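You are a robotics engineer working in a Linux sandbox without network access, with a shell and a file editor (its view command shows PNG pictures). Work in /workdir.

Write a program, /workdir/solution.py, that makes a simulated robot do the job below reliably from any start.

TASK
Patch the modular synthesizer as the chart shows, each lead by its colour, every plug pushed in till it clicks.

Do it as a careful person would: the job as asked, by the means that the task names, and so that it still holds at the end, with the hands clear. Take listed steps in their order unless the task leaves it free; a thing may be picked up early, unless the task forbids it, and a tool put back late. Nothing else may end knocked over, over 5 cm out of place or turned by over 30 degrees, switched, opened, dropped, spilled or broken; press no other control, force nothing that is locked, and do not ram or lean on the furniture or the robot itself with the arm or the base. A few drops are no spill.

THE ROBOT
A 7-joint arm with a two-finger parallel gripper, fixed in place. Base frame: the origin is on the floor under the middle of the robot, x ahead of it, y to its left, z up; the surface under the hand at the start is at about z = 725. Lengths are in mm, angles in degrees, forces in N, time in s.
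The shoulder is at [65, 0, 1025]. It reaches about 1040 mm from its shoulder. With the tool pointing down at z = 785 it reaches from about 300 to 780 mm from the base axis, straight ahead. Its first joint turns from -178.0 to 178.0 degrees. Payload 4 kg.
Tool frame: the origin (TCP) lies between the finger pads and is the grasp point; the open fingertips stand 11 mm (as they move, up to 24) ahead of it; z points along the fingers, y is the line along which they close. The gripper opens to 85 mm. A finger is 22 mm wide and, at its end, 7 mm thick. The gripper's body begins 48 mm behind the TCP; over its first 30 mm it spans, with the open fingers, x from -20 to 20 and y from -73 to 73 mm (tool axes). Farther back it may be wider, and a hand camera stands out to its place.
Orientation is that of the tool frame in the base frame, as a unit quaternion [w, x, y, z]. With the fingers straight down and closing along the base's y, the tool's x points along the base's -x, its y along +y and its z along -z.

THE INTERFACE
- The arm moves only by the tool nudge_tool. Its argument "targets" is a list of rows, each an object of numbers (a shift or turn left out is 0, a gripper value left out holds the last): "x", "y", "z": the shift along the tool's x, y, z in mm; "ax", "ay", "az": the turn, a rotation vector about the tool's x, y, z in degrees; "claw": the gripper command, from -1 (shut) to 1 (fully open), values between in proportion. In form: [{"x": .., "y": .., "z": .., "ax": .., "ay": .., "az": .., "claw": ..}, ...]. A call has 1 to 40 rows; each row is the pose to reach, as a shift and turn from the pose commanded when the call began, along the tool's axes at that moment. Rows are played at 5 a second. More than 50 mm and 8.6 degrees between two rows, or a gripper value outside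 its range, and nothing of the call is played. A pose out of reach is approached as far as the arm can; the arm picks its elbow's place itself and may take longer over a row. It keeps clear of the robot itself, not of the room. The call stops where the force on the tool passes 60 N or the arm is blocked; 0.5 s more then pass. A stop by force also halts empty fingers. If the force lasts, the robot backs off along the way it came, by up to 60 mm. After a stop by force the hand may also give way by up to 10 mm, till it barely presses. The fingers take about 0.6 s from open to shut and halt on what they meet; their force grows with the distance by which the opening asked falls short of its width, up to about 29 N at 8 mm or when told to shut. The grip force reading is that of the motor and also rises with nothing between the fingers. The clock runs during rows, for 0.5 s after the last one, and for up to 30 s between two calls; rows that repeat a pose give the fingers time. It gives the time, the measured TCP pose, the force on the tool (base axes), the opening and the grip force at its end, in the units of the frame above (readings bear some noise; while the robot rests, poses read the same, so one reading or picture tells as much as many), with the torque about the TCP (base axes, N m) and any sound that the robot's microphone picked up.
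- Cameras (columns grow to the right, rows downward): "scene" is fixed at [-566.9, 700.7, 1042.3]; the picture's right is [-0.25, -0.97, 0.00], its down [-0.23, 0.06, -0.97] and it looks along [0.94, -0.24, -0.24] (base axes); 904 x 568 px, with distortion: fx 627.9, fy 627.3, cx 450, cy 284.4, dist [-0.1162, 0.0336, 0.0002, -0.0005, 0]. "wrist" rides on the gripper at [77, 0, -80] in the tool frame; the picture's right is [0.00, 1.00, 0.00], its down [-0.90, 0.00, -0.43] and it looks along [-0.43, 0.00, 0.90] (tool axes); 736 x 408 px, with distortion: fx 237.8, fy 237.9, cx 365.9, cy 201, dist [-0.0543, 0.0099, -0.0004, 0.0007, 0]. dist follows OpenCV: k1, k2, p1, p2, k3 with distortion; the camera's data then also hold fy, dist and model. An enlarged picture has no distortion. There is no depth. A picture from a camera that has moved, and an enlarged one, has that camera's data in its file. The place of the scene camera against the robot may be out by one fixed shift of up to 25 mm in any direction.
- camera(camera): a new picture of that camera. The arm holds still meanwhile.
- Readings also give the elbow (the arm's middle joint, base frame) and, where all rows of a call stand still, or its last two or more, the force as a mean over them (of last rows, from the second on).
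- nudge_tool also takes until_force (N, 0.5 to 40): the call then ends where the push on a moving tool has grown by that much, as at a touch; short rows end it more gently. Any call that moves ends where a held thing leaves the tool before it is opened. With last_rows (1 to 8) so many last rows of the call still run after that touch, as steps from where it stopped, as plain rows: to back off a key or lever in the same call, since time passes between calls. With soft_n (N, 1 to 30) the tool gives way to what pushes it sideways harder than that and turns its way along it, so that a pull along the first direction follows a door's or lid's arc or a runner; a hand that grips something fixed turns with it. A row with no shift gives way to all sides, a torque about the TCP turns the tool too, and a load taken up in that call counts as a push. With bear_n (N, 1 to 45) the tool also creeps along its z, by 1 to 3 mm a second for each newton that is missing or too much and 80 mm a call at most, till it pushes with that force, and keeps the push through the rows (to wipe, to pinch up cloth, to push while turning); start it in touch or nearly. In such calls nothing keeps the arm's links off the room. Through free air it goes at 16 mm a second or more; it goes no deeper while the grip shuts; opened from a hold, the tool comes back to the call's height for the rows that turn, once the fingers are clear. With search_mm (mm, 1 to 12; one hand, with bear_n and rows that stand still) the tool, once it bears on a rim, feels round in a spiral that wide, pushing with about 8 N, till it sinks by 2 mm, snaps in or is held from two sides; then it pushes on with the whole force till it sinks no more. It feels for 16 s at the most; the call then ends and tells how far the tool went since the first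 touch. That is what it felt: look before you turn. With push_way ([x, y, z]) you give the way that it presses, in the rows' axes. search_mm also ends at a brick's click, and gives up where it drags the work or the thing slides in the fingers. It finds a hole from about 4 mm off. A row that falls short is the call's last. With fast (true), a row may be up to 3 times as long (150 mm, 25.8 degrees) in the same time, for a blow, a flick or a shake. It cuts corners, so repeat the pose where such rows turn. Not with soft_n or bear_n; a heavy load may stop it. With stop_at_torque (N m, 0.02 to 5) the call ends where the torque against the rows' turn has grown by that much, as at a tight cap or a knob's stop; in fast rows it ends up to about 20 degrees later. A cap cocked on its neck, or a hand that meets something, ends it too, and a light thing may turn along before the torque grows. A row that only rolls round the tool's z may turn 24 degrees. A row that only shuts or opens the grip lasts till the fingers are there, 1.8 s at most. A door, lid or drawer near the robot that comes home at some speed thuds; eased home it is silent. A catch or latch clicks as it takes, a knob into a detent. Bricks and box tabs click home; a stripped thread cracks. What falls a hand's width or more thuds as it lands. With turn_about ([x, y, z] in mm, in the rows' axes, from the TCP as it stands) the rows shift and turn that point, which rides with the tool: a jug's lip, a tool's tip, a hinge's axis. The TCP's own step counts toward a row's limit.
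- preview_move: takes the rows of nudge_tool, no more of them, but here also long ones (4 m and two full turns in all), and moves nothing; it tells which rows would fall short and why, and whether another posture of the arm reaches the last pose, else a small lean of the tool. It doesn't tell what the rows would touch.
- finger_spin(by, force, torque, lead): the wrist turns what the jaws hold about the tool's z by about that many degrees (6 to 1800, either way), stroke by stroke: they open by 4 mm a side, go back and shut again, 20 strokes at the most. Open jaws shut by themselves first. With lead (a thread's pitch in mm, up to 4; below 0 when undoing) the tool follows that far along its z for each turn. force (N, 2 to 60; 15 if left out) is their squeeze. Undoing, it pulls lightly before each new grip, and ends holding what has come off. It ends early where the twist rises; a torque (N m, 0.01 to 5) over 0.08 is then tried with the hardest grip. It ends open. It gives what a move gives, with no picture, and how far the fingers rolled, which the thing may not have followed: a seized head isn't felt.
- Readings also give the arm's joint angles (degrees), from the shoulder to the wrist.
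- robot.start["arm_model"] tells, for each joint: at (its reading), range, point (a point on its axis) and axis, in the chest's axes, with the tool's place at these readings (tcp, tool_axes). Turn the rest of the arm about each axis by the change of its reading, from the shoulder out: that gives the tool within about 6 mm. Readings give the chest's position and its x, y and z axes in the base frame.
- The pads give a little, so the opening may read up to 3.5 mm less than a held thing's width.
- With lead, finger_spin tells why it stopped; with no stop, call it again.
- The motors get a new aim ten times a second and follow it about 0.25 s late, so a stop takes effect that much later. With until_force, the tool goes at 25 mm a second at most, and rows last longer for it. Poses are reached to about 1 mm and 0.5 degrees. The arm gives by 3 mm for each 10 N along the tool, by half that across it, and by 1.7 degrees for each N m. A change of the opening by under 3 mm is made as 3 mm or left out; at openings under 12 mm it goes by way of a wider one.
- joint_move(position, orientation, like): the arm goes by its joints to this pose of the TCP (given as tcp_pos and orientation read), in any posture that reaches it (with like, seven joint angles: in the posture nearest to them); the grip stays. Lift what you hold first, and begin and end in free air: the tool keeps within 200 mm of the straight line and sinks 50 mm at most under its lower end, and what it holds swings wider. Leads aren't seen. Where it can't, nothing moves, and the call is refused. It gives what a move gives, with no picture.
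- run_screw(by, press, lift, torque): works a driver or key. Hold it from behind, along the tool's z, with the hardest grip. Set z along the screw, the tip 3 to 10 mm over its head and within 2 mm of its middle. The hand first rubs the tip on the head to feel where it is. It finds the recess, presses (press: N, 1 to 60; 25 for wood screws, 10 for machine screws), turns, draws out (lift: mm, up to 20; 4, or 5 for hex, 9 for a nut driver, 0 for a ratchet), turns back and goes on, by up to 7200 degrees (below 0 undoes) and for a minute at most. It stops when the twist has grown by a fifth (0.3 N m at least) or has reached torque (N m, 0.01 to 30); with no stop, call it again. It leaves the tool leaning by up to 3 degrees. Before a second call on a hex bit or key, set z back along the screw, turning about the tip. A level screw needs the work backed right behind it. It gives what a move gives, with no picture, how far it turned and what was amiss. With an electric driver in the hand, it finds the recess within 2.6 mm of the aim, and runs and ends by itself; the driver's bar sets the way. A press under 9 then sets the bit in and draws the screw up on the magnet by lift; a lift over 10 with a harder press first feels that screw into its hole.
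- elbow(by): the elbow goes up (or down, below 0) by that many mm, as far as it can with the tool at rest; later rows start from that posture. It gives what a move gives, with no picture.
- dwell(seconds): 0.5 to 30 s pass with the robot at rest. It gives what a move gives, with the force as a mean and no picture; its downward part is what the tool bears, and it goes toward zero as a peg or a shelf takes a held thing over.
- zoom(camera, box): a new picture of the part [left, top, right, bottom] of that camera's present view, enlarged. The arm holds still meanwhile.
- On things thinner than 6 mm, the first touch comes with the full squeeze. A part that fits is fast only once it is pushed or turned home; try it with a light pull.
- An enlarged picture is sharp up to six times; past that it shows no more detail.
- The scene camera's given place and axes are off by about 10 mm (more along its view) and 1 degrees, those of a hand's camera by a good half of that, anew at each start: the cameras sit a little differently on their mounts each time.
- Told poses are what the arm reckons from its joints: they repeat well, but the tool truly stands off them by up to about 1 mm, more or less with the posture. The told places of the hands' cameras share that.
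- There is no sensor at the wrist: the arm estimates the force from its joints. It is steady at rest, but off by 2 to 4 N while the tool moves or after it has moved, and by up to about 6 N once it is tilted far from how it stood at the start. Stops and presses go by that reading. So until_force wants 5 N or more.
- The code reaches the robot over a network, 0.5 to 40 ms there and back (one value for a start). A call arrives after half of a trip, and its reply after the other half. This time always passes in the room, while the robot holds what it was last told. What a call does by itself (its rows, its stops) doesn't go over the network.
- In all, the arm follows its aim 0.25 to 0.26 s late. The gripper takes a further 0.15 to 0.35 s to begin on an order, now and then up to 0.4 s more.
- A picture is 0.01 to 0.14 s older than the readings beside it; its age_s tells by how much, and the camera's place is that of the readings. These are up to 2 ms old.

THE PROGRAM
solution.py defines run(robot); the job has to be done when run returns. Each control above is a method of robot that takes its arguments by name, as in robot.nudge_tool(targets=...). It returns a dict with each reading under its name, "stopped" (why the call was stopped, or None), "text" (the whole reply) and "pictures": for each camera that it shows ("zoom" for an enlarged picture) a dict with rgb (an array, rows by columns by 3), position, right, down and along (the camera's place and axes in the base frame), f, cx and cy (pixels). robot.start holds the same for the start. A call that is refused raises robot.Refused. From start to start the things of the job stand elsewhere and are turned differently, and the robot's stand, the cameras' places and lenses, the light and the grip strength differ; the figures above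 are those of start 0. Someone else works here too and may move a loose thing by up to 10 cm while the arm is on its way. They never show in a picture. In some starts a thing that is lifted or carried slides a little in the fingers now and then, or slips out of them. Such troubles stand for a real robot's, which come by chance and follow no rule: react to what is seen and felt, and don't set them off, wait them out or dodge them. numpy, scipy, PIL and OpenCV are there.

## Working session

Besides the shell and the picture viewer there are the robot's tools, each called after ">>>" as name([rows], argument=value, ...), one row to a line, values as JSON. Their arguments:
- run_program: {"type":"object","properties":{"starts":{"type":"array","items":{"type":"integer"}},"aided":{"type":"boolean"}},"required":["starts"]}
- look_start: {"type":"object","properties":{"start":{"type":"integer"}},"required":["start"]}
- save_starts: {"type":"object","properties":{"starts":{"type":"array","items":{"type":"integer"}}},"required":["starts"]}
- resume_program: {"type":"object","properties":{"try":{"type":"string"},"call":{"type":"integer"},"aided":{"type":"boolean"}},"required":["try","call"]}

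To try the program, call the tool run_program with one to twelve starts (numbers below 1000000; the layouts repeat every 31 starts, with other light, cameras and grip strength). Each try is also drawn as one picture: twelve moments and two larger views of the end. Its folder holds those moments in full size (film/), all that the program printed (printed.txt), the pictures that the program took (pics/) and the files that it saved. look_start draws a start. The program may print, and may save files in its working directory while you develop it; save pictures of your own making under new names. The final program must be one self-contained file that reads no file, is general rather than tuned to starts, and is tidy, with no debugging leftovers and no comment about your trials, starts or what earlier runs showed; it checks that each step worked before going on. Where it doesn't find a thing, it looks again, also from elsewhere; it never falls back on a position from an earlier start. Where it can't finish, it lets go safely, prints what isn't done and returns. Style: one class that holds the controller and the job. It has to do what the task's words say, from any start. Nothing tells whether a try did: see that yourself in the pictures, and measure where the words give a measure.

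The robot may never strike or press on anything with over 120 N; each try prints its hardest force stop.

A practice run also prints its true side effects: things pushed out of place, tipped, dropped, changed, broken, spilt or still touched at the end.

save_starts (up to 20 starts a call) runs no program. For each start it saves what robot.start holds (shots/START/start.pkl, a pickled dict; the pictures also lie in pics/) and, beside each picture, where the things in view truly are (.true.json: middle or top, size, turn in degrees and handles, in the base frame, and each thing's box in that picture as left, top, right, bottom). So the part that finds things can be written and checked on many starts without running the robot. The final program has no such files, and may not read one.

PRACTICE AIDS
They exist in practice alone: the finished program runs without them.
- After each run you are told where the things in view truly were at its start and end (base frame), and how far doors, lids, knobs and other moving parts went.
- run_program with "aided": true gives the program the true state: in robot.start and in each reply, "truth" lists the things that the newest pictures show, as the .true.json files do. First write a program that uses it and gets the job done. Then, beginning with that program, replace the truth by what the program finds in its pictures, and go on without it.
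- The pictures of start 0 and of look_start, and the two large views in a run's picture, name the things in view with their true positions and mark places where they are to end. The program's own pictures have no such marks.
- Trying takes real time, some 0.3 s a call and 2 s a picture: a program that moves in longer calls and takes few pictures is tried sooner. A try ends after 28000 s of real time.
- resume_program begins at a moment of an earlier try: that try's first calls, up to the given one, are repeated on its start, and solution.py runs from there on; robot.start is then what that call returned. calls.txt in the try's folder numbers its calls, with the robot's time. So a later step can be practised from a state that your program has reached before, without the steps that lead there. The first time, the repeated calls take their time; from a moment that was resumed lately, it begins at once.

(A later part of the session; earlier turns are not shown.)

```bash
cd /workdir; sed -n 420,880p core.py
```

```text
    def normal(self):
        return panel_axes(self.yaw)[:, 2]

    def support(self, points):
        """Distance from the table and the synthesizer's case."""
        u, v, w = np.moveaxis(self.table_place(points), -1, 0)
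        over = (points - self.origin) @ self.normal() - 4 * (np.abs(u) > 148)
        return np.minimum(w, box_distance(np.stack([np.abs(u) - 162, np.maximum(-65 - v, v - 100), over], -1)))

    def chart_frame(self, chart):
        """The middle of the chart's foot and its axes, for its shift along u and v, its turn and its slope."""
        return self.on_table([chart[0], chart[1], 0]), level_axes(self.yaw + chart[2]) @ turn([chart[3], 0, 0])

    def chart_distance(self, points):
        foot, axes = self.chart_frame(self.chart)
        across, along, ahead = np.moveaxis((points - foot) @ axes, -1, 0)
        return box_distance(np.stack([np.abs(across) - CHART_SIZE[0], along - CHART_SIZE[1], ahead - 3], -1))

    def wall_distance(self, points):
        """Distance from where the wall at the bench's right end may be."""
        u, v, _ = np.moveaxis(self.table_place(points), -1, 0)
        return 548 - u - 0.12 * np.abs(v)

    def clearance(self, points):
        """Distance from all that is hard: the supports, the knobs, the chart, and the ends of the bench."""
        u, v, w = np.moveaxis(self.table_place(points), -1, 0)
        across, along, over = np.moveaxis((points - self.origin) @ panel_axes(self.yaw), -1, 0)
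        column = np.clip(np.round(across / 50 + 2.5), 0, 5) * 50 - 125
        knobs = box_distance(np.stack([np.hypot(across - column, along - KNOBS[0, 1]) - 10, over - 15], -1))
        return np.minimum.reduce([self.support(points), knobs, self.chart_distance(points), self.wall_distance(points),
                                  np.maximum(u + 430, w - 70)])

    def room(self, p, r, opening):
        """For each pose, how clear of hard things the hand is; parts far from the fingertips want a margin."""
        points = hand_points(opening)
        margin = np.clip(0.05 * (norm(points - [0, 0, 24]) - 30), 0, 12)
        room = (self.clearance(p[:, None] + points @ np.swapaxes(r, 1, 2)) - margin).min(1)
        if self.plugged:
            plugs = self.on_panel([JACKS[j] + [0, 0, h] for j in self.plugged for h in (10, 20, 28)])
            room = np.minimum(room, self.gaps(p, r, opening, plugs).min(1) - 7)
        return room

    @staticmethod
    def gaps(p, r, opening, points):
        """Distances of points from the hand: [pose, point]."""
        local = ((points - p[:, None]) @ r).astype(np.float32)
        gaps = np.full(local.shape[:2], np.inf, np.float32)
        for low, high in hand_boxes(opening).astype(np.float32):
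            gaps = np.minimum(gaps, box_distance(np.maximum(low - local, local - high)))
        return gaps

    def brushing(self, p, r, opening):
        """For each pose, a cost for pushing into the cables that rise from the plugs on the panel."""
        if not self.plugged:
            return np.zeros(len(p))
        heights = np.array([42., 56, 70, 85, 100])
        points = self.on_panel([JACKS[j] + [0, 0, h] for j in self.plugged for h in heights])
        weights = np.tile((42 / heights) ** 2, len(self.plugged))
        return np.clip(8 - self.gaps(p, r, opening, points), 0, 25) @ weights

    def over_cables(self, p, r, opening):
        """For each pose, how far the hand reaches down into the space where the plugged cables arch."""
        if not self.plugged:
            return np.zeros(len(p))
        u, v, w = np.moveaxis(self.table_place(p[:, None] + hand_points(opening) @ np.swapaxes(r, 1, 2)), -1, 0)
        depth = np.minimum.reduce([210 - np.abs(u), v + 150, 150 - v, 170 - w])
        return np.maximum(depth, 0).max(1)

    # ---- Ways through the air

    def route(self, start, near, goal, posture, opening):
        """Poses that lead up from start, across and down to goal, turning as the joints would; None if none do."""
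        (p0, r0), (p1, r1) = start, goal
        count = int(np.clip(max(np.abs(posture - near).max() / 22, norm(p1 - p0) / 70), 1, 8)) + 1
        t = np.linspace(0, 1, count + 1)
        r = self.tool_axes(near + t[:, None] * (posture - near))
        r = r @ turn((1 - t[:, None]) * rotvec(r[0].T @ r0) + t[:, None] * rotvec(r[-1].T @ r1))
        least = min(self.room(np.array([p0, p1]), np.array([r0, r1]), opening).min() - 1, 20)
        low, high = sorted((p0[2], p1[2]))
        levels = [low] + list(np.arange(low + 60, high - 20, 60)) + [high + rise for rise in (0, 50, 100, 160, 230)]
        inward = np.sin(np.pi * t)[:, None] * unit((self.shoulder - (p0 + p1) / 2) * [1, 1, 0])
        best, lowest = None, np.inf
        for detour, level in ((detour, level) for detour in (0, 90, -90) for level in levels):
            if detour and best:
                break
            p = p0 + t[:, None] * (p1 - p0) + detour * inward
            p[:, 2] = np.maximum(p[:, 2], level)
            all_p, all_r = np.vstack([p, (p0 + p[0]) / 2, (p1 + p[-1]) / 2]), np.concatenate([r, [r0, r1]])
            if np.isinf(self.postures(p[1:], r[1:])[1].min(1)).any() or self.room(all_p, all_r, opening).min() < least:
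                continue
            cost = self.over_cables(p, r, opening).mean() * norm(p1 - p0) / 100 + 0.05 * level
            if self.tether is not None:
                cost += 3 * max(norm(p - self.tether).max() - TETHER, 0)
            if cost < lowest:
                best, lowest = list(zip(p, r)) + [goal], cost
        return best and [pose for pose, before in zip(best, [start] + best)
                         if norm(pose[0] - before[0]) + norm(rotvec(before[1].T @ pose[1])) > 1e-3] or None

    def go_to_best(self, p, r, cost, tries=10):
        """Goes to the cheapest of these poses that the arm can get to."""
        for unwound in (False, True):
            self.raise_elbow()
            q, travel = self.posture(p, r, self.joints())
            total = cost + travel + np.where(self.room(p, r, self.opening) > 15, 0, np.inf)
            for _ in range(tries):
                k = total.argmin()
                if np.isinf(total[k]):
                    break
                if self.off((p[k], r[k])) < 6:
                    return True
                path = self.route(self.aim, self.joints(), (p[k], r[k]), q[k], self.opening)
                if path and self.travel(path):
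                    self.note('went', q[k], self.joints(), self.reading['t'])
                    return True
                total = total + 40 * (norm(q - q[k]) < 45)
                total[k] = np.inf
            if unwound or not self.unwind():
                break
        return False

    def unwind(self):
        """Brings the empty hand high up and the arm into an easy posture."""
        self.note('UNWIND', self.joints())
        self.shift(UP * np.clip(330 - self.table_place(self.aim[0])[2], 0, 250))
        heading = unit((self.origin - self.shoulder) * [1, 1, 0])
        for side in (1, -1):
            p = self.shoulder * [1, 1, 0] + 430 * heading + UP * (self.on_table([0, 0, 400])[2])
            r = frame(-UP, side * np.cross(UP, heading))
            q, cost = self.postures(p[None], r[None])
            if self.jump(p, r, q[0, (cost[0] + np.abs(q[0, :, 4])).argmin()]):
                return True
        return False

    # ---- The cameras

    def make_view(self, picture, on_hand=True):
        view = {k: picture[k] for k in ('rgb', 'f', 'fy', 'cx', 'cy', 'dist') if k in picture}
        u, _, vt = np.linalg.svd(np.column_stack([picture['right'], picture['down'], picture['along']]))
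        view.update(told=(np.array(picture['position'], float), u @ vt), pose=self.pose(), opening=self.opening)
        return self.corrected(view, self.mount_error * on_hand)

    @staticmethod
    def corrected(view, error):
        eye, axes = view['told']
        return dict(view, eye=eye + axes @ error[:3], axes=axes @ turn(error[3:]))

    def camera_at(self, p, r):
        told = p + r @ self.told_mount[0], r @ self.told_mount[1]
        return self.corrected(dict(self.lens, told=told), self.mount_error)

    def picture(self):
        return self.make_view(self.robot.camera(camera='wrist')['pictures']['wrist'])

    def close_up(self, point, half_width):
        camera = self.camera_at(*self.pose())
        depth = max((point - camera['eye']) @ camera['axes'][:, 2], 30)
        half = self.size / 2 * np.clip(camera['f'] * half_width / depth / (self.size[0] / 2), 1 / 6, 0.9)
        middle = np.clip(project(camera, point), half, self.size - half)
        box = [int(round(v)) for v in np.r_[middle - half, middle + half]]
        return self.make_view(self.robot.zoom(camera='wrist', box=box)['pictures']['zoom'])

    def look_at(self, target, distance, liking=None, tilts=(0, 18, 34), above=14.):
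        """Brings the hand camera to where it sees target, clear of the fingers.

        liking gives a cost for the directions from the target to the camera and for the tool's axes.
        """
        tilt, around, roll = np.radians([(t, a, s) for t in tilts for a in range(0, 360, 45 if t else 360)
                                         for s in range(0, 360, 30)]).T
        towards = np.column_stack([np.sin(tilt) * np.cos(around), np.sin(tilt) * np.sin(around), np.cos(tilt)])
        towards = towards @ level_axes(self.yaw).T
        sight = frame(-towards, np.column_stack([np.cos(roll), np.sin(roll), 0 * roll]) @ level_axes(self.yaw).T)
        r = sight @ turn([-np.radians(above), 0, 0]) @ self.told_mount[1].T
        p = target + distance * towards - r @ self.told_mount[0]
        blocked = self.clearance(target + towards[:, None] * np.linspace(25, 200, 8)[:, None]).min(1) < 5
        cost = (0.2 * np.degrees(tilt) + 100 * blocked + 0.5 * self.over_cables(p, r, self.opening)
                + (liking(towards, r) if liking else 0))
        return self.go_to_best(p, r, cost)

    # ---- Finding the synthesizer

    def search_panel(self, view, heights):
        """The score, middle and heading with which the pattern of jacks and knobs best fits a picture."""
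        grey = view['rgb'].astype(np.float32).mean(2)
        ground = cv2.morphologyEx(grey, cv2.MORPH_CLOSE, disc(17))
        dark = np.minimum(cv2.GaussianBlur((ground - grey) / (ground + 10), (0, 0), 1.3), 0.35)
        dull = (1 - cv2.GaussianBlur(grey, (0, 0), 1.3) / (ground + 1)
                + np.clip(0.5 - ground / np.percentile(grey, 98), 0, 1)).astype(np.float32)
        marks = np.vstack([list(JACKS.values()), KNOBS])
        blank = np.array([(50 * (c - 2), v, 0) for c in range(5) for v in (-40, 0, 40, 68)]
                         + [(-125, -40, 0)] * 3 + [(u, v, 0) for u in (-143, 143) for v in (0, 40)], float)
        points = np.vstack([marks, blank])
        kinds = [(round(z, 1), i < len(marks)) for i, z in enumerate((points @ panel_axes(0).T)[:, 2])]
        cell, rim = 3., 60
        xs, ys = np.arange(-300, 1000, cell), np.arange(-950, 950, cell)
        best = (-1,)
        for height in heights:
            planes = {}
            for z, marked in set(kinds):
                grid = sheet(UP * (height + z), np.eye(3)[0], np.eye(3)[1], xs, ys)
                planes[z, marked] = (sample(dark, view, grid) / len(marks) if marked
                                     else -sample(dull, view, grid, 0.1) / len(blank))
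            for yaw in np.radians(np.arange(-90, 91, 2.)):
                shifts = np.round((points @ panel_axes(yaw).T)[:, :2] / cell).astype(int)
                score = np.zeros((len(ys) - 2 * rim, len(xs) - 2 * rim), np.float32)
                for (i, j), kind in zip(shifts, kinds):
                    score += planes[kind][rim + j:len(ys) - rim + j, rim + i:len(xs) - rim + i]
                j, i = np.unravel_index(score.argmax(), score.shape)
                if score[j, i] > best[0]:
                    best = score[j, i], np.array([xs[i + rim], ys[j + rim], height]), yaw
        return best

    def find_rings(self, view, reach, jacks=JACKS, least=0.6):
        """Where the printed rings round the jacks lie in the picture: {jack: (column, row)}."""
        cell = 0.25
        ticks = np.arange(-8, 8.01, cell)
        radius = np.hypot(*np.meshgrid(ticks, ticks))
        pattern = cv2.GaussianBlur(((radius < 4.3) | (radius > 6.5)).astype(np.float32), (0, 0), 1.2)
        mask = ((radius > 4.7) & (radius < 7.9)).astype(np.float32)
        grey = np.log(view['rgb'].astype(np.float32).mean(2) + 12)
        ticks = np.arange(-8 - reach, 8.01 + reach, cell)
        u, v, _ = panel_axes(self.yaw).T
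        found = {}
        for jack in jacks:
            middle = self.on_panel(JACKS[jack])
            patch = sample(grey, view, sheet(middle, u, v, ticks, ticks), -1)
            if np.mean(patch < 0) > 0.3:
                continue
            match = np.nan_to_num(cv2.matchTemplate(patch, pattern, cv2.TM_CCOEFF_NORMED, mask=mask), posinf=0)
            j, i = np.unravel_index(match.argmax(), match.shape)
            if match[j, i] < least or not (0 < i < len(match) - 1 and 0 < j < len(match) - 1):
                continue
            offset = [k + 0.5 * (a - c) / (a - 2 * b + c - 1e-9) for k, (a, b, c)
                      in ((i, match[j, i - 1:i + 2]), (j, match[j - 1:j + 2, i]))]
            du, dv = np.array(offset) * cell - reach
            found[jack] = project(view, middle + du * u + dv * v)
        return found

    def fit_panel(self, sightings):
        """Fits the panel's place and the hand camera's mount to the rings seen from several poses."""
        def residuals(x):
            out = [(x[2:3] - TABLE_HEIGHT - PANEL_OVER_TABLE) / 2, x[4:7] / [6, 6, 12], x[7:10] / 0.012]
            for k, (view, rings) in enumerate(sightings):
                slack = x[10 + 6 * k:16 + 6 * k]
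                points = x[:3] + np.array([JACKS[j] for j in rings]) @ panel_axes(x[3]).T
                seen = project(self.corrected(view, x[4:10] + slack), points)
                out += [(seen - np.array(list(rings.values()))).ravel() / 0.3, slack[:3] / 0.5, slack[3:] / 0.002]
            return np.concatenate(out)

        x = np.r_[self.origin, self.yaw, self.mount_error, np.zeros(6 * len(sightings))]
        scale = np.r_[1, 1, 1, 0.005, [1, 1, 1, 0.005, 0.005, 0.005] * (len(sightings) + 1)]
        x = least_squares(residuals, x, x_scale=scale).x
        fit = least_squares(residuals, x, x_scale=scale, loss='soft_l1', f_scale=2)
        self.origin, self.yaw, self.mount_error = fit.x[:3], fit.x[3], fit.x[4:10]
        self.note('panel', len(sightings[-1][1]), np.median(np.abs(fit.fun)), self.origin, np.degrees(self.yaw), self.mount_error[:3], self.joints())
        return np.median(np.abs(fit.fun))

    def find_synthesizer(self):
        height = TABLE_HEIGHT + PANEL_OVER_TABLE
        scene = self.make_view(self.robot.start['pictures']['scene'], False)
        _, self.origin, self.yaw = self.search_panel(scene, height + np.arange(-30, 31, 10.))
        self.origin[2] = height
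        self.look_at(self.origin, 300)
        _, self.origin, self.yaw = self.search_panel(self.picture(), height + np.arange(-10, 21, 10.))
        sightings = []
        axes = level_axes(self.yaw)
        first = np.sign(self.aim[1][:, 0] @ axes[:, 0])
        for towards, side, distance in (((0, -.3, 1), 1, 260), ((.6, -.2, 1), 1, 220), ((0, -.7, 1), 1, 220),
                                        ((0, -.3, 1), -1, 260), ((-.6, -.2, 1), -1, 220)):
            self.look_at(self.origin, distance, lambda t, r: between(t, axes @ (towards * np.array([first, 1, 1])))
                         + 0.7 * between(r[..., 0], axes @ [side * first, 0.1, 0]))
            view = self.close_up(self.origin, 170)
            rings = self.find_rings(view, 14 if len(sightings) < 2 else 8)
            if len(rings) >= 5:
                sightings.append((view, rings))
                error = self.fit_panel(sightings)
        return len(sightings) >= 3 and error < 1

    # ---- Reading the chart

    def chart_spots(self, view):
        """Where the chart's drawn jacks lie in the picture, or None."""
        foot, axes = self.chart_frame(self.chart)
        grid = sheet(foot, axes[:, 0], axes[:, 1], np.arange(-340., 340), np.arange(10., 260))
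        flat = cv2.GaussianBlur(np.log(sample(view['rgb'], view, grid).astype(np.float32) + 10), (0, 0), 0.6)
        edges = ((cv2.Sobel(flat, -1, 1, 0) + 1j * cv2.Sobel(flat, -1, 0, 1)) ** 2).sum(2)
        edges = cv2.GaussianBlur(np.dstack([edges.real, edges.imag]).astype(np.float32), (0, 0), 0.8)
        edges /= norm(edges)[..., None] + 0.1
        x, y = np.meshgrid(np.arange(-10, 11), np.arange(-10, 11))
        ring = np.exp(-((np.hypot(x, y) - 7.2) / 1.8) ** 2 + 2j * np.arctan2(y, x))
        round_ = cv2.filter2D(edges[..., 0], -1, ring.real) + cv2.filter2D(edges[..., 1], -1, ring.imag)
        j, i = np.nonzero((round_ == cv2.dilate(round_, disc(21))) & (round_ > 0.25 * np.abs(ring).sum()))
        order = np.argsort(-round_[j, i])[:30]
        found, places = (i + 1j * j)[order], grid[j, i][order]
        spots = CHART_SPOTS[:, 0] + 1j * CHART_SPOTS[:, 1]
        guesses = [a + (b - a) / 110 * (spots - spot) for a in found for b in found for spot in spots
                   if abs((b - a) / 110 - 1) < 0.3]
        if not guesses:
            return None
        misses = np.abs(np.array(guesses)[..., None] - found)
        misses = misses[np.minimum(misses.min(2), 14).sum(1).argmin()]
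        seen, matched = project(view, places[misses.argmin(1)]), misses.min(1) < 14

        def drawn(chart):
            foot, axes = self.chart_frame(chart)
            return project(view, foot + CHART_SPOTS @ axes.T)

        chart = least_squares(lambda chart: (drawn(chart) - seen)[matched].ravel(), self.chart,
                              x_scale=[1, 1, 0.005, 0.005], loss='soft_l1').x
        spots = drawn(chart)
        apart = norm(spots[:, None] - project(view, places)).min(1) / norm(spots[0] - spots[1])
        self.note('chart', chart[:2], np.degrees(chart[2:]), np.sort(apart)[-4:])
        if apart.max() > 0.12:
            return None
        self.chart = chart
        return spots

    def chart_leads(self, view):
        """{colour: its two jacks} as the chart shows in this picture, or None if it can't be made out."""
        if self.chart_spots(view) is None:
            return None
        foot, axes = self.chart_frame(self.chart)
        circle = np.array([(np.cos(a), np.sin(a), 0) for a in np.arange(12) * np.pi / 6])
        leads = {}
        for jack, spot in zip(JACKS, CHART_SPOTS):
            middle, inner, paper = (sample(view['rgb'], view, foot + (spot + radius * circle) @ axes.T) + 1.
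                                    for radius in (1, 3, 13))
            rgb = np.median(np.vstack([middle, inner]), 0) / np.median(paper, 0)
            hue, saturation, _ = cv2.cvtColor(np.float32([[rgb]]), cv2.COLOR_RGB2HSV)[0, 0]
            if saturation > 0.3:
                colour = min(HUES, key=lambda c: abs((hue - HUES[c][0] + 180) % 360 - 180))
                leads.setdefault(colour, []).append(jack)
            elif middle.mean() > 0.97 * np.median(paper, 0).mean():
                leads.setdefault('white', []).append(jack)
        self.note('chart leads', leads)
        return leads if leads and all(len(jacks) == 2 for jacks in leads.values()) else None

    def read_chart(self):
        """Reads the chart from several places, till two readings agree."""
        readings = []
        for u, v, distance in ((0, -.7, 370), (-.3, -.6, 400), (.3, -.6, 400), (0, -.4, 340), (0, -1, 300), (0, -.3, 430)):
            foot, axes = self.chart_frame(self.chart)
            middle = foot + axes @ CHART_SPOTS.mean(0)
            towards = level_axes(self.yaw) @ [u, v, 1]
            self.look_at(middle, distance, lambda t, r: between(t, towards), tilts=(18, 34, 45), above=17)
            view = self.close_up(middle, 330)
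            self.show('chart', view)
            leads = self.chart_leads(view)
            if leads and leads in readings:
                self.patch = leads
                return True
            readings.append(leads)
        self.patch = max(filter(None, readings), key=len, default={})
        return bool(self.patch)

    # ---- Plugs in pictures

    @staticmethod
    def balanced(rgb):
        """The picture without its colour cast."""
        some = rgb[::6, ::6].reshape(-1, 3) + 1.
        some = some[(some.mean(1) > 50) & (some.max(1) < 252)]
        chroma, white = some / some.mean(1, keepdims=True), np.array([1.05, 1, 0.95])
        for tolerance in (0.25, 0.12, 0.06):
            grey = np.abs(chroma / white - 1).max(1, initial=0) < tolerance
            if grey.sum() > 50:
                white = np.median(chroma[grey], 0)
        return cv2.GaussianBlur((rgb / white / 255).astype(np.float32), (0, 0), 0.6)

    def tint(self, view, colour):
        """How much each pixel looks like a lead of this colour, from 0 to 1."""
        if 'hsv' not in view:
            rgb = self.balanced(view['rgb'])
            view['hsv'], view['light'] = cv2.cvtColor(rgb, cv2.COLOR_RGB2HSV), np.log(rgb.mean(2) + 0.05)
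        if colour not in view:
            hue, saturation, value = np.moveaxis(view['hsv'], 2, 0)
            if colour == 'white':
                distance = max(self.table_place(view['eye'])[2], 100)
                shrink = min(1, distance / view['f'] / 0.8)
                small = cv2.resize(view['light'], None, fx=shrink, fy=shrink, interpolation=cv2.INTER_AREA)
                size = int(34 * view['f'] * shrink / distance) | 1
                ground = cv2.medianBlur(np.uint8(np.clip(small * 75 + 230, 0, 255)), size) / 75 - 230 / 75
                ground = np.maximum(ground, cv2.morphologyEx(small, cv2.MORPH_OPEN, disc(size // 2 | 1)))
                rise = view['light'] - cv2.resize(ground, view['light'].shape[::-1])
                like = np.clip((rise - 0.04) / 0.1, 0, 1) * np.clip((0.24 - saturation) / 0.08, 0, 1)
            else:
                middle, width = HUES[colour]
                apart = np.abs((hue - middle + 180) % 360 - 180)
                chroma = saturation * value
                like = (np.clip((saturation - 0.17) / 0.2, 0, 1) * np.clip((1.15 - apart / width) / 0.3, 0, 1)
                        * np.clip((chroma - 0.025) / 0.03, 0, 1))
                like = np.minimum(like, np.clip(2 * chroma / (cv2.dilate(chroma * like, disc(7)) + 1e-3) - 0.5, 0, 1))
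            view[colour] = like.astype(np.float32)
        return view[colour]

    @staticmethod
    def outline(middles, ways, eye):
        """Points on the edges of plugs seen from eye, their outward normals, and the part that each lies on."""
        ray = unit(middles - eye)
        side = unit(np.cross(ways, ray))
        ahead, across = np.cross(ray, side), np.cross(ways, side)
        cos, sin = np.sum(ways * ray, 1)[:, None], np.sum(ways * ahead, 1)[:, None]
        t, r, part = np.array([(t, s * r, part) for t, r, part in FLANKS for s in (1, -1)]).T
        points = [t[:, None] * ways[:, None] + r[:, None] * side[:, None]]
        normals, parts = [np.sign(r)[:, None] * side[:, None]], [part]
        for rims, angles, part in CURVES:
            a, b = np.cos(np.radians(angles)), np.sin(np.radians(angles))
            flat = np.maximum(np.hypot(b, a * cos), 1e-6)
            outermost = np.argmax((a * sin)[..., None] * rims[:, 0] + flat[..., None] * rims[:, 1], -1)
            t, r = np.moveaxis(rims[outermost], -1, 0)
            points.append(t[..., None] * ways[:, None] + (r * b / flat)[..., None] * side[:, None]
                          + (r * a * np.sum(across * ahead, 1)[:, None] / flat)[..., None] * across[:, None])
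            normals.append(a[:, None] * ahead[:, None] + b[:, None] * side[:, None])
            parts.append(np.full(len(angles), part))
        for t, r, angles in STEPS:
            a, b = np.cos(np.radians(angles))[:, None], np.sin(np.radians(angles))[:, None]
            points.append(t * ways[:, None] + r * (b * side[:, None] + a * across[:, None]))
            normals.append(unit(a * ahead[:, None] + b * (cos * side)[:, None]))
            parts.append(np.full(len(angles), INNER))
        return middles[:, None] + np.concatenate(points, 1), np.concatenate(normals, 1), np.concatenate(parts)

    def edge_match(self, view, middles, ways, gap):
        """For each point of the plugs' outlines, how clear an edge runs along there, up to 1."""
        if ('edges', gap) not in view:
            width = max(0.8, 0.6 * gap * view['f'] / norm(middles.mean(0) - view['eye']))
            rgb = cv2.GaussianBlur(view['rgb'].astype(np.float32), (0, 0), width)
            slope = (cv2.Sobel(rgb, -1, 1, 0) + 1j * cv2.Sobel(rgb, -1, 0, 1)) * 0.3 * width
            field = (slope ** 2).mean(2) / (rgb.mean(2) + 25) ** 2
            field /= np.abs(field) + 0.12 ** 2
            view['edges', gap] = np.dstack([field.real, field.imag]).astype(np.float32)
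        points, normals, parts = self.outline(middles, ways, view['eye'])
        out = (project(view, points + 0.5 * normals) - project(view, points)) @ [1, 1j] + 1e-9
        return ((sample(view['edges', gap], view, points) @ [1, 1j]) * np.abs(out) ** 2 / out ** 2).real, parts

    def colour_match(self, view, colour, middles, ways, gap):
        """How well the colour fills the plugs' outlines and ends at them."""
        if (colour, gap) not in view:
            scale = view['f'] / norm(middles.mean(0) - view['eye'])
            view[colour, gap] = cv2.GaussianBlur(self.tint(view, colour), (0, 0), max(0.5, 0.7 * gap * scale))
        points, normals, parts = self.outline(middles, ways, view['eye'])
        body = np.isin(parts, (SIDE, FRONT, REAR))
        points, normals = points[:, body], normals[:, body]
        step = sample(view[colour, gap], view, points - gap * normals) - sample(view[colour, gap], view, points + gap * normals)
        inner = middles[:, None] + np.array([7, 2, -3, -8, -16, -21])[:, None] * ways[:, None]
        return 0.8 * step.mean(1) / 0.85 + 0.2 * sample(view[colour, gap], view, inner).mean(1)

    def plug_match(self, view, colour, middles, ways, gap):
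        """How well plugs at these places show in a picture; gap is the width over which edges are judged."""
        edges, parts = self.edge_match(view, middles, ways, gap)
        shape = edges @ PART_WEIGHTS[parts.astype(int)] / PART_WEIGHTS[parts.astype(int)].sum()
        if colour is None:
            return shape
        share = 0.3 if colour == 'white' else 0.55
        return (1 - share) * shape + share * self.colour_match(view, colour, middles, ways, gap)

    def trace_plug(self, view, middle, way, shifts, tilts, reaches=(1.2, 0.8, 0.5, 0.5)):
        """Draws a plug's outline onto the nearest edges; the rows of shifts and tilts are the doubts in its place.

        Gives the middle, the way, and the share of the outline that then lies on edges.
        """
        if 'smooth' not in view:
            view['smooth'] = cv2.GaussianBlur(view['rgb'].astype(np.float32), (0, 0), 1.)
```

```bash
cd /workdir; sed -n 880,1300p core.py
```

```text
            view['smooth'] = cv2.GaussianBlur(view['rgb'].astype(np.float32), (0, 0), 1.)
        moves = np.zeros((len(shifts) + len(tilts), 2, 3))
        moves[:len(shifts), 0], moves[len(shifts):, 1] = shifts, tilts
        x = np.zeros(len(moves))
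        pixel = norm(middle - view['eye']) / view['f']
        for reach in reaches:
            places = np.tensordot(x + np.vstack([0 * x, 0.02 * np.eye(len(x))]), moves, 1) + [middle, way]
            points, normals, parts = self.outline(places[:, 0], unit(places[:, 1]), view['eye'])
            ticks = np.arange(-reach - 1.5 * pixel, reach + 1.6 * pixel, pixel / 2)
            along = np.cross(normals[0], unit(middle - view['eye']))
            grid = (points[0][:, None, None] + ticks[:, None, None] * normals[0][:, None, None]
                    + np.array([-0.3, 0, 0.3])[:, None] * along[:, None, None])
            profile = sample(view['smooth'], view, grid).mean(2)
            slope = norm(profile[:, 2:] - profile[:, :-2]) / (profile.mean((1, 2))[:, None] + 25)
            peak = (slope[:, 1:-1] >= slope[:, 2:]) & (slope[:, 1:-1] >= slope[:, :-2])
            k = np.argmax(peak * np.sqrt(slope[:, 1:-1]) * np.exp(-0.5 * (ticks[2:-2] / reach) ** 2), 1)
            a, b, c = (slope[np.arange(len(k)), k + i] for i in range(3))
            offset = ticks[k + 2] + pixel / 4 * np.clip((a - c) / (a - 2 * b + c - 1e-9), -1, 1)
            clear = peak.any(1) * b ** 2 / (b ** 2 + 0.035 ** 2)
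            pixels = project(view, points)
            out = (project(view, points[0] + 0.1 * normals[0]) - pixels[0]) * 10
            jacobian = np.sum((pixels[1:] - pixels[0]) * out, -1).T / 0.02 / np.sum(out * out, -1)[:, None]
            doubt = np.where(parts == INNER, 0.5, 0.05 + 0.4 * pixel + 0.12 * (reach - 0.5))
            step = 0 * x
            for _ in range(5):
                weight = clear / (doubt ** 2 + (offset - jacobian @ step) ** 2) / 2
                step = np.linalg.solve((jacobian.T * weight) @ jacobian + np.eye(len(x)), jacobian.T @ (weight * offset) - x)
            x += step
        on_edge = clear * np.exp(-0.5 * ((offset - jacobian @ step) / (1.5 * doubt)) ** 2)
        middle, way = np.tensordot(x, moves, 1) + [middle, way]
        return middle, unit(way), np.average(on_edge, weights=PART_WEIGHTS[parts.astype(int)])

    def unrest(self, middles, ways):
        """A cost for plugs that would be sunk into their support, and a slight one for those that float."""
        ends = self.support(middles[:, None] + np.array([-11, 10])[:, None] * ways[:, None]) - 6
        return 0.03 * np.maximum(-ends - 0.5, 0).sum(1) + 0.02 * np.tanh(np.abs(ends) / 4).sum(1)

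    def fit_plug(self, views, colour, middle, way, shifts, tilts):
        """Moves a loose plug to where it fits the pictures; the rows of shifts and tilts span the search."""
        random = np.random.default_rng(0)
        mean, spread = np.zeros(5), np.eye(5)

        def place(x):
            return middle + x[..., :3] @ shifts, unit(way + x[..., 3:] @ tilts)

        for gap in (2., 1.2, 0.7):
            spread = spread + np.eye(5) * (0.12 * gap) ** 2
            for _ in range(3):
                x = np.vstack([mean, random.multivariate_normal(mean, spread, 220)])
                score = np.mean([self.plug_match(v, colour, *place(x), gap) for v in views], 0)
                order = np.argsort(self.unrest(*place(x)) - score)[:22]
                weights = np.linspace(1, 0.1, len(order))
                moved = x[order] - mean
                spread = 0.25 * spread + 0.75 * (moved.T * weights) @ moved / weights.sum()
                mean = weights @ x[order] / weights.sum()
        return place(mean)

    def search_plug(self, views, colour, middles):
        """The loose plug that best fits the pictures, sought in every direction from these places."""
        k = np.arange(260) + 0.5
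        z, around = np.r_[1 - k / 130, np.zeros(40)], np.r_[k * 2.39996, np.arange(40) * np.pi / 20]
        ways = np.column_stack([np.sqrt(1 - z * z) * np.cos(around), np.sqrt(1 - z * z) * np.sin(around), z])
        places = (middles[:, None, None] + np.array([-5, 0, 5])[:, None, None] * ways).reshape(-1, 3)
        ways = np.tile(ways, (3 * len(middles), 1))
        score = np.mean([self.plug_match(v, colour, places, ways, 2.) for v in views], 0) - self.unrest(places, ways)
        fits = []
        for _ in range(2):
            k = score.argmax()
            score[ways @ ways[k] > 0.5] = -np.inf
            fits.append(self.refit_plug(views, colour, places[k], ways[k], 2.))
        return max(fits, key=lambda fit: fit[2].mean() - self.unrest(fit[0][None], fit[1][None])[0])

    def refit_plug(self, views, colour, middle, way, spread):
        """Middle and way of a loose plug near the given ones, and how well it shows in each picture."""
        sight = frame(middle - views[0]['eye'], views[0]['axes'][:, 0]).T
        tilts = frame(way, np.roll(way, 1) + 0.3)[:, :2].T
        middle, way = self.fit_plug(views, colour, middle, way, spread * sight * [[1], [1], [2]], 0.08 * spread * tilts)
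        tilts = frame(way, np.roll(way, 1) + 0.3)[:, :2].T
        depth, tilt = (0.8, 0.03) if len(views) > 1 else (3, 0.06)
        fits = [self.trace_plug(v, middle, way, sight * [[1], [1], [depth]], tilt * tilts) for v in views]
        match = [np.sqrt(share * max(self.plug_match(v, colour, m[None], w[None], 0.7)[0], 0))
                 for v, (m, w, share) in zip(views, fits)]
        return fits[0][0], fits[0][1], np.array(match)

    def hand_mask(self, view):
        """1 where the picture isn't covered by the fingers."""
        p, r = view['pose']
        mask = np.ones(view['rgb'].shape[:2], np.uint8)
        for low, high in hand_boxes(view['opening'])[:7] + [[-2], [2]]:
            corners = np.stack(np.meshgrid(*zip(low, high)), -1).reshape(-1, 3)
            pixels = np.clip(project(view, p + corners @ r.T), -5000, 5000).astype(np.int32)
            cv2.fillConvexPoly(mask, cv2.convexHull(pixels), 0)
        return mask

    def thick_places(self, view, colour):
        """Where the colour is as thick as a plug: (likeness, place if resting, place by its size), likeliest first."""
        thick = cv2.distanceTransform(np.uint8(self.tint(view, colour) > 0.5) * self.hand_mask(view), cv2.DIST_L2, 5)
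        thick = cv2.GaussianBlur(thick, (0, 0), 0.4 + view['f'] / 600)
        scale = view['f'] / max(self.table_place(view['eye'])[2], 80)
        j, i = np.nonzero((thick == cv2.dilate(thick, disc(int(8 * scale) | 1))) & (thick > 1.5))
        if not len(i):
            return []
        order = np.argsort(-thick[j, i])[:400]
        sight, size = rays(view, np.column_stack([i, j])[order]), thick[j, i][order] / view['f']
        depth = np.full(len(sight), 40.)
        for _ in range(25):
            points = view['eye'] + depth[:, None] * sight
            depth += (np.minimum(self.support(points), self.chart_distance(points) + 4) - 6) / norm(sight)
        u, v, w = self.table_place(points).T
        likely = (size * depth > 3.3) & (size * depth < 12) & (np.abs(u) < 440) & (np.abs(v) < 330)
        likely &= self.chart_distance(points) > 3
        for jack in (jack for jack, c in self.plugged.items() if c == colour):
            likely &= norm(np.cross(self.on_panel(JACKS[jack] + 12 * UP) - view['eye'], unit(sight))) > 12
        tilt, around = (a.ravel() for a in np.meshgrid([0, -0.7, 0.7], np.arange(24) * np.pi / 12))
        ways = np.tile(np.column_stack([np.cos(tilt) * np.cos(around), np.cos(tilt) * np.sin(around), np.sin(tilt)]), (3, 1))
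        slides = np.repeat([-5, 0, 5], len(tilt))[:, None] * ways
        doubt = 0.1 * (v < -230) + 0.1 * ((np.abs(np.abs(u) - 158) < 12) & (np.abs(v - 18) < 88) & (w > 12))
        places = []
        for k in np.nonzero(likely)[0][:80]:
            match = self.plug_match(view, colour, points[k] + slides, ways, 2.)
            places.append((match.max() - doubt[k], points[k] + slides[match.argmax()],
                           view['eye'] + sight[k] * min(depth[k], 6 / size[k])))
        places.sort(key=lambda place: -place[0])
        return [a for k, a in enumerate(places) if a[0] > 0.28 and all(norm(a[1] - b[1]) > 18 for b in places[:k])]

    def laid_flat(self, view, colour, middle, way):
        """The plug as it would lie flat on the table along the same lines of sight, and how well that fits."""
        ends = np.array([middle + 15 * way, middle - 15 * way]) - view['eye']
        ends = view['eye'] + ends * (self.on_table([0, 0, 6]) - view['eye'])[2] / ends[:, 2:]
        middle, way = ends.mean(0), unit(ends[0] - ends[1])
        side = np.cross(UP, way)
        middle, way, share = self.trace_plug(view, middle, way, [1.5 * way, side, 0.5 * UP], [0.04 * side])
        return middle, way, np.sqrt(share * max(self.plug_match(view, colour, middle[None], way[None], 0.7)[0], 0))

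    def examine(self, colour, point, reach=22.):
        """Looks closely at a place; gives the loose plug of this colour that shows there, or None."""
        view = self.close_up(point, 53 + reach)
        sight = unit(point - view['eye'])
        places = [place for place in self.thick_places(view, colour) if norm(np.cross(place[1] - view['eye'], sight)) < reach]
        for _, resting, by_size in places[:2]:
            middle, way, (match,) = self.search_plug([view], colour, np.array([resting, by_size]))
            lying = self.laid_flat(view, colour, middle, way)
            flat = lying[2] > max(match - 0.03, 0.68) and self.support(lying[0]) > 4
            if flat:
                middle, way, match = lying
            self.show('examine_' + colour, view, [(match, middle, way)])
            if match > 0.5 and not self.in_a_jack(middle, way):
                return dict(colour=colour, middle=middle, way=way, match=match, flat=flat, views=[view])
        return None

    def in_a_jack(self, middle, way):
        """Whether a plug seen at this place is one of those that stand in the panel."""
        return way @ self.normal() < -0.7 and any(norm(self.on_panel(JACKS[jack] + 15 * UP) - middle) < 14
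                                                  for jack in self.plugged)

    def survey(self):
        """Takes a wide picture and notes where loose plugs seem to be."""
        self.overview = self.picture()
        for colour in self.patch:
            new = [place[:2] for place in self.thick_places(self.overview, colour)]
            old = [(0.9 * like, place) for like, place in self.loose.get(colour, [])
                   if all(norm(place - other) > 25 for _, other in new)]
            self.loose[colour] = sorted(new + old, key=lambda hint: -hint[0])[:4]

    def plugs_in_sight(self, colour):
        self.survey()
        places = self.thick_places(self.overview, colour)[:6]
        self.show('survey_' + colour, self.overview, marks=[place[1] for place in places])
        found = []
        for _, resting, _ in places:
            if len(found) + list(self.plugged.values()).count(colour) < 2:
                plug = self.examine(colour, resting)
                if plug and all(norm(plug['middle'] - other['middle']) > 11 for other in found):
                    found.append(plug)
        self.note('in sight', colour, [p[0] for p in places], [(p['match'], p['flat'], self.table_place(p['middle']), p['way'] @ level_axes(self.yaw)) for p in found])
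        return found

    def cross_sights(self, plug, view):
        """Fits a plug to its last picture and to this one, whatever its distance in the former."""
        first = plug['views'][0]
        along = plug['middle'] + np.arange(-24, 61, 3.)[:, None] * unit(first['eye'] - plug['middle'])
        thick = cv2.distanceTransform(np.uint8(self.tint(view, plug['colour']) > 0.5), cv2.DIST_L2, 5)
        likely = sample(thick, view, along) * (self.support(along) > 2)
        return self.search_plug([view, first], plug['colour'], np.array([plug['middle'], along[likely.argmax()]]))

    def confirm(self, plug):
        """Looks at a plug from a second side, and places it by both pictures."""
        ray = unit(plug['views'][0]['eye'] - plug['middle'])
        if not self.look_at(plug['middle'], 250, lambda t, r: 3 * np.maximum(28 - between(t, ray), 0)
                            + 30 * np.abs(t @ plug['way'])):
            return False
        view = self.close_up(plug['middle'], 80)
        middle, way, match = self.cross_sights(plug, view)
        self.note('confirm', match, self.table_place(middle), way @ level_axes(self.yaw))
        self.show('confirm_' + plug['colour'], view, [(match[0], middle, way)])
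        if match.min() < 0.45 or self.in_a_jack(middle, way):
            return False
        plug.update(middle=middle, way=way, match=match.min(), views=[view, plug['views'][0]])
        return True

    def look_again(self, plug):
        """Places a plug anew by a picture from where the hand is; tells whether it still shows."""
        colour, view = plug['colour'], self.close_up(plug['middle'], 60)
        views = [view] + plug['views'][:2]
        middle, way, match = self.refit_plug(views, colour, plug['middle'], plug['way'], 1.)
        if match.min() < 0.58:
            middle, way, match = max((middle, way, match), self.cross_sights(plug, view), key=lambda fit: fit[2].min())
        lying = self.laid_flat(view, colour, middle, way)
        if norm(lying[0] - middle) < 2 and between(lying[1], way) < 5:
            middle, way = lying[:2]
        self.note('hover', match, lying[2], self.table_place(middle), way @ level_axes(self.yaw), self.joints())
        self.show('hover_' + colour, view, [(match[0], middle, way)])
        moved = self.examine(colour, plug['middle'], 40.) if match.min() < 0.5 else None
        if moved and moved['match'] > match[0]:
            self.note('moved', moved['match'], self.table_place(moved['middle']), moved['way'] @ level_axes(self.yaw))
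            plug.update(moved)
            return True
        plug.update(middle=middle, way=way, views=views)
        return match[0] > 0.45

    def has_moved(self, plug):
        """Whether a plug between the open fingers clearly isn't where it was; if so, it is placed anew."""
        colour, view = plug['colour'], self.close_up(plug['middle'], 55)
        kept = self.refit_plug([view], colour, plug['middle'], plug['way'], 0.3)
        middle, way, match = self.refit_plug([view], colour, plug['middle'], plug['way'], 3.) if kept[2][0] < 0.6 else kept
        self.note('straddling', kept[2], match, (middle - plug['middle']) @ self.aim[1], between(way, plug['way']))
        self.show('straddle_' + colour, view, [(match[0], middle, way)])
        if match[0] < max(kept[2][0] + 0.08, 0.55):
            return False
        moved = norm(middle - plug['middle']) > 3 or between(way, plug['way']) > 12
        plug.update(middle=middle, way=way, views=[view])
        return moved

    def trace_cable(self, views, colour, start, way, length):
        """Points along a cable from start on, 8 mm apart, and how clearly two of the pictures show each of them."""
        ridges = []
        for view in views:
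            tint, scale = self.tint(view, colour), view['f'] / norm(start - view['eye'])
            ridge = cv2.GaussianBlur(tint, (0, 0), 1.3 * scale) - 0.5 * cv2.GaussianBlur(tint, (0, 0), 5 * scale)
            ridges.append(np.where(self.hand_mask(view), ridge, 0.2).astype(np.float32))
        bend, around = np.radians([(0, 0)] + [(b, a) for b in (9, 20, 32) for a in range(0, 360, 30)]).T
        bends = np.column_stack([np.sin(bend) * np.cos(around), np.sin(bend) * np.sin(around), np.cos(bend)])
        paths = start + np.mgrid[-2:3:2, -2:3:2, -2:3:2].reshape(3, -1).T[:, None]
        ways, score = np.tile(way, (len(paths), 1)), np.zeros(len(paths))
        for _ in range(int(length / 8)):
            onward = bends @ np.swapaxes(frame(ways, np.roll(ways, 1, -1) + 0.3), 1, 2)
            steps = paths[:, -1, None, None] + np.array([4, 8])[:, None] * onward[:, :, None]
            seen = np.array([sample(ridge, view, steps, 0.2).mean(2)
                             * np.minimum(norm(np.cross(onward, unit(steps[:, :, 0] - view['eye']))) / 0.6, 1)
                             for ridge, view in zip(ridges, views)])
            total = (score[:, None] + seen.sum(0) + 2 * seen.min(0) - 2 * bend ** 2
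                     - 0.3 * np.maximum(1 - self.support(steps[:, :, 1]), 0)).ravel()
            order = np.argsort(-total)[:3000]
            ends = steps[:, :, 1].reshape(-1, 3)[order]
            best = np.sort(np.unique(np.round(ends / 2), axis=0, return_index=True)[1])[:250]
            paths = np.concatenate([paths[order[best] // len(bends)], ends[best, None]], 1)
            ways, score = onward.reshape(-1, 3)[order[best]], total[order[best]]
        return paths[0], np.sort([sample(ridge, view, paths[0]) for ridge, view in zip(ridges, views)], 0)[-2]

    def find_plugs(self, colour):
        """Yields lists of the loose plugs of a colour, as seen from one place after another."""
        hints = [place for like, place in self.loose.get(colour, [])[:2] if like > 0.4]
        if len(hints) == 2 and norm(hints[0] - hints[1]) < 150:
            hints = [np.mean(hints, 0)]
        stations = [self.on_table([u, v, 20]) for u, v in ((0, -110), (-230, 0), (230, 0), (-190, -160), (190, -160),
                                                           (0, 30), (-250, 130), (250, 130))]
        last = hints[0] if hints else self.origin
        for place in hints + sorted(stations, key=lambda station: norm(station - last)):
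            if self.look_at(place, 310):
                yield self.plugs_in_sight(colour)

    def clutter(self, view, points, colours):
        """Whether a picture shows a lead of one of these colours at each point."""
        on_table = self.support(points) > self.table_place(points)[..., 2] - 1
        return np.any([(sample(self.tint(view, c), view, points) > 0.9) & (on_table | (c != 'white')) for c in colours], 0)

    def covered(self, plug):
        """How far other leads lie over a plug or where the fingertips would come down beside it, from 0 to 1."""
        way, side = plug['way'], unit(np.cross(plug['way'], UP + 1e-3))
        others = [c for c in self.patch if c != plug['colour']]
        beside = sheet(plug['middle'] - 3 * UP, way, side, np.arange(-13., 3), np.r_[-17:-9, 10:18])
        over = sheet(plug['middle'] + 4 * UP, way, side, np.arange(-20., 13), np.arange(-3., 4))
        return min(1, 4 * sum(self.clutter(plug['views'][0], grid, colours).mean()
                              for grid, colours in ((beside, self.patch), (over, others))))

    # ---- Choosing how to hold a plug

    @staticmethod
    def in_hand(angle):
        """Middle and way of a plug in the tool's axes, when the fingers meet it at this angle from behind.

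        The fingertips' lower corner stands 5 mm beyond the plug's axis, so just clear of a table.
        """
        sin, cos = np.sin(np.radians(angle)), np.cos(np.radians(angle))
        way = np.array([sin, 0, cos])
        side = 1 if angle <= 90 else -1
        return [-11 * side, 0, 24] + 5 * np.array([cos, 0, -sin]) + (11.5 * side - 5 * cos / sin) * way, way

    @staticmethod
    def holding(held, middle, axes):
        """The tool's poses that put a held plug at middle, with its way as the z and the hand's y as the y of axes."""
        r = axes @ frame(held[1], np.cross([0, 1., 0], held[1])).T
        return middle - r @ held[0], r

    def grasps(self, plug, angles):
        """Tool poses that take the plug, the poses from which they are approached, and the holds."""
        way, middle = plug['way'], plug['middle']
        roll = np.radians(np.r_[np.arange(0, 360, 15.), -18, -12, -8, -4, 4, 8, 12, 18])
        level = frame(way, UP + 1e-3)
        tops = np.vstack([np.cos(roll)[:, None] * level[:, 0] + np.sin(roll)[:, None] * level[:, 1], self.normal()])
        out = []
        for angle in angles:
            held = self.in_hand(abs(angle))
            p, r = self.holding(held, middle, frame(way, tops))
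            if angle < 0:
                r = r * [-1, -1, 1]
                held = held[0] * [-1, 1, 1], held[1] * [-1, 1, 1]
            room = self.room(p, r, OPEN)
            backs = unit(frame(way, tops)[..., 0] - r[..., 2])
            for k in np.nonzero(room > -4.4)[0]:
                grasp = p[k] + frame(way, tops[k])[:, 0] * np.clip(0.8 - room[k], 0, 3.4)
                cost = 10 * max(0.5 - room[k], 0) + 0.1 * between(tops[k], UP)
                out.append(dict(p=grasp, r=r[k], hover=grasp + 55 * backs[k], held=held, cost=cost, angle=angle))
        if not out:
            return []
        p, hover, r = (np.array([g[key] for g in out]) for key in ('p', 'hover', 'r'))
        q, reach = self.posture(p, r, self.joints())
        free = np.minimum(self.room(p, r, OPEN), self.room(hover, r, OPEN)) > -1.2
        reach += self.brushing(p, r, OPEN) + 0.3 * self.postures(hover, r)[1].min(1)
        for g, q, reach, free in zip(out, q, reach, free):
            g.update(q=q, cost=g['cost'] + reach if free else np.inf)
        return sorted((g for g in out if np.isfinite(g['cost'])), key=lambda g: g['cost'])

    def seatings(self, jack, held, r_now, near):
        """The ways of setting a held plug into a jack, the cheapest first."""
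        n, axes = self.normal(), panel_axes(self.yaw)
        lean = np.radians(np.arange(0, 360, 10.))
        tops = np.cos(lean)[:, None] * axes[:, 0] + np.sin(lean)[:, None] * axes[:, 1]
        p, r = self.holding(held, self.on_panel(JACKS[jack]) + (TIP - SEATED) * n, frame(-n, tops))
        q, cost = self.posture(p, r, near)
        way = r_now @ held[1]
        untwisted = turn(unit(np.cross(way, -n)) * np.radians(between(way, -n))) @ r_now
        twist = between(r[..., 1], untwisted[:, 1])
        tip = self.on_panel(JACKS[jack]) + 10 * n
        sight = unit(p + r @ self.told_mount[0] + (10 + SEATED) * n - tip)[:, None]
        hidden = 5 * np.maximum(6 - self.clearance(tip + sight * np.arange(15, 130, 6)[:, None]).min(1), 0)
        for other in self.plugged:
            mast = self.on_panel(JACKS[other] + np.arange(5, 60, 6)[:, None] * UP) - tip
            aside = norm(mast - sight * np.maximum(np.sum(mast * sight, -1, keepdims=True), 0)).min(1)
            hidden += 3 * np.maximum(12 - aside, 0)
        cost += (0.2 * twist + hidden + self.brushing(p, r, OPEN) + 0.3 * self.postures(p + 100 * n, r)[1].min(1)
                 + np.where(self.room(p, r, OPEN) > 0, 0, np.inf))
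        return [dict(jack=jack, p=p[k], r=r[k], q=q[k], cost=cost[k], lean=np.degrees(lean[k]), twist=twist[k])
                for k in np.argsort(cost) if np.isfinite(cost[k])]

    def way_to_jack(self, start, near, seating):
        above = seating['p'] + 95 * self.normal(), seating['r']
        return self.route(start, near, above, seating['q'], HOLDING)

    def direct_plans(self, plug, jacks, near=None):
        """(cost, grasp, seating) for the grasps from which a plug can go straight into one of the jacks.

        With near, only those in which the fingers close about along that line.
        """
        grasps = [(g['cost'] + STEEPNESS[g['angle']] + self.tried_before(plug, g), g) for g in self.grasps(plug, STEEPNESS)
                  if near is None or between(g['r'][:, 1], near) < 35]
        plans = []
        for cost, grasp in sorted(grasps, key=lambda pair: pair[0])[:5]:
            for jack in jacks:
                far = 0.1 * norm(self.on_panel(JACKS[jack]) - plug['middle'])
                plans += [(cost + far + seating['cost'], grasp, seating)
                          for seating in self.seatings(jack, grasp['held'], grasp['r'], grasp['q'])[:7:3]]
        return sorted(plans, key=lambda plan: plan[0])[:12]

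    def indirect_plans(self, plug, near=None):
        """(cost, grasp, None) for the grasps from which a plug has to be laid down and gripped anew."""
        plans = [(120 + g['cost'] + 0.2 * abs(abs(g['angle']) - 75) + 30 * (g['angle'] < 0) + self.tried_before(plug, g), g, None)
                 for g in self.grasps(plug, FROM_ABOVE) if near is None or between(g['r'][:, 1], near) < 35]
        return sorted(plans, key=lambda plan: plan[0])[:8]

    def tried_before(self, plug, grasp):
        """A cost for earlier grasps of this plug that came to nothing, the more so for those like this one."""
        return sum(20 + 45 * (norm(rotvec(r.T @ grasp['r'])) < 0.45)
                   for middle, r in self.tried if norm(middle - plug['middle']) < 25)

    def goes_on(self, colour, grasp, seating, q):
        """Whether the arm could get on from a grasp, made with these joint angles, to a seating or else to the table."""
        lifted = grasp['p'] + 50 * UP, grasp['r']
        if seating:
            onward = self.way_to_jack(lifted, q, seating)
            return self.can_follow(q, lifted, onward and onward + [(seating['p'], seating['r'])]) is not None
        return self.way_to_table(colour, grasp['held'], lifted, q) is not None

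    def resting_places(self, colour, held, start, near):
        """Tool poses and postures that lay a held plug on the table where it is easy to take again, the best first."""
        middle, way = start[0] + start[1] @ held[0], start[1] @ held[1]
        u, v, heading = (a.ravel() for a in np.meshgrid(np.arange(-320, 321, 32.), np.arange(-150, 120, 25.),
                                                        np.arange(24) * np.pi / 12))
        middles = self.on_table(np.column_stack([u, v, 0 * u + 7]))
        ways = np.column_stack([np.cos(heading), np.sin(heading), 0 * u])
        cost = 0.15 * norm(middles - middle) + 0.2 * between(ways, way)
        for before, _ in self.tried:
            cost += 0.5 * np.maximum(50 - norm(middles - before), 0)
        for jack in (jack for jack, c in self.plugged.items() if c == colour):
            cost += np.maximum(norm(middles - 60 * ways - self.on_panel(JACKS[jack] + 50 * UP)) - 210, 0)
        body = middles[:, None] + np.array([-45, -30, -15, 0, 15, 30])[:, None] * ways[:, None]
        cost[self.clearance(body + 20 * UP).min(1) < 24] = np.inf
        cost += np.maximum(-160 - self.table_place(body)[..., 1].min(1), 0)
        best = np.argsort(cost)[:900]
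        middles, ways, cost = middles[best], ways[best], cost[best]
        beside = (middles[:, None, None] + np.arange(-20, 21, 4)[:, None] * ways[:, None, None]
                  + np.arange(-20, 21, 4)[:, None, None] * np.cross(ways, UP)[:, None, None])
        others = [c for c in self.patch if c != colour]
        cost += 200 * self.clutter(self.overview, beside - 4 * UP, others).mean((1, 2))
        for swung in (-0.3, 0.3):
            p, r = self.holding(self.in_hand(33), middles, frame(ways @ about_z(swung), UP))
            cost += 0.4 * self.postures(p, r)[1].min(1) + 10 * np.maximum(0.5 - self.room(p, r, OPEN), 0)
        p, r = self.holding(held, middles, frame(ways, np.sign(held[1][0]) * UP))
        p[:, 2] += np.clip(1 - self.room(p, r, OPEN), 0, 12)
        q, reach = self.posture(p, r, near)
        cost += reach + np.where(self.room(p, r, OPEN) > 0, 0, np.inf)
```

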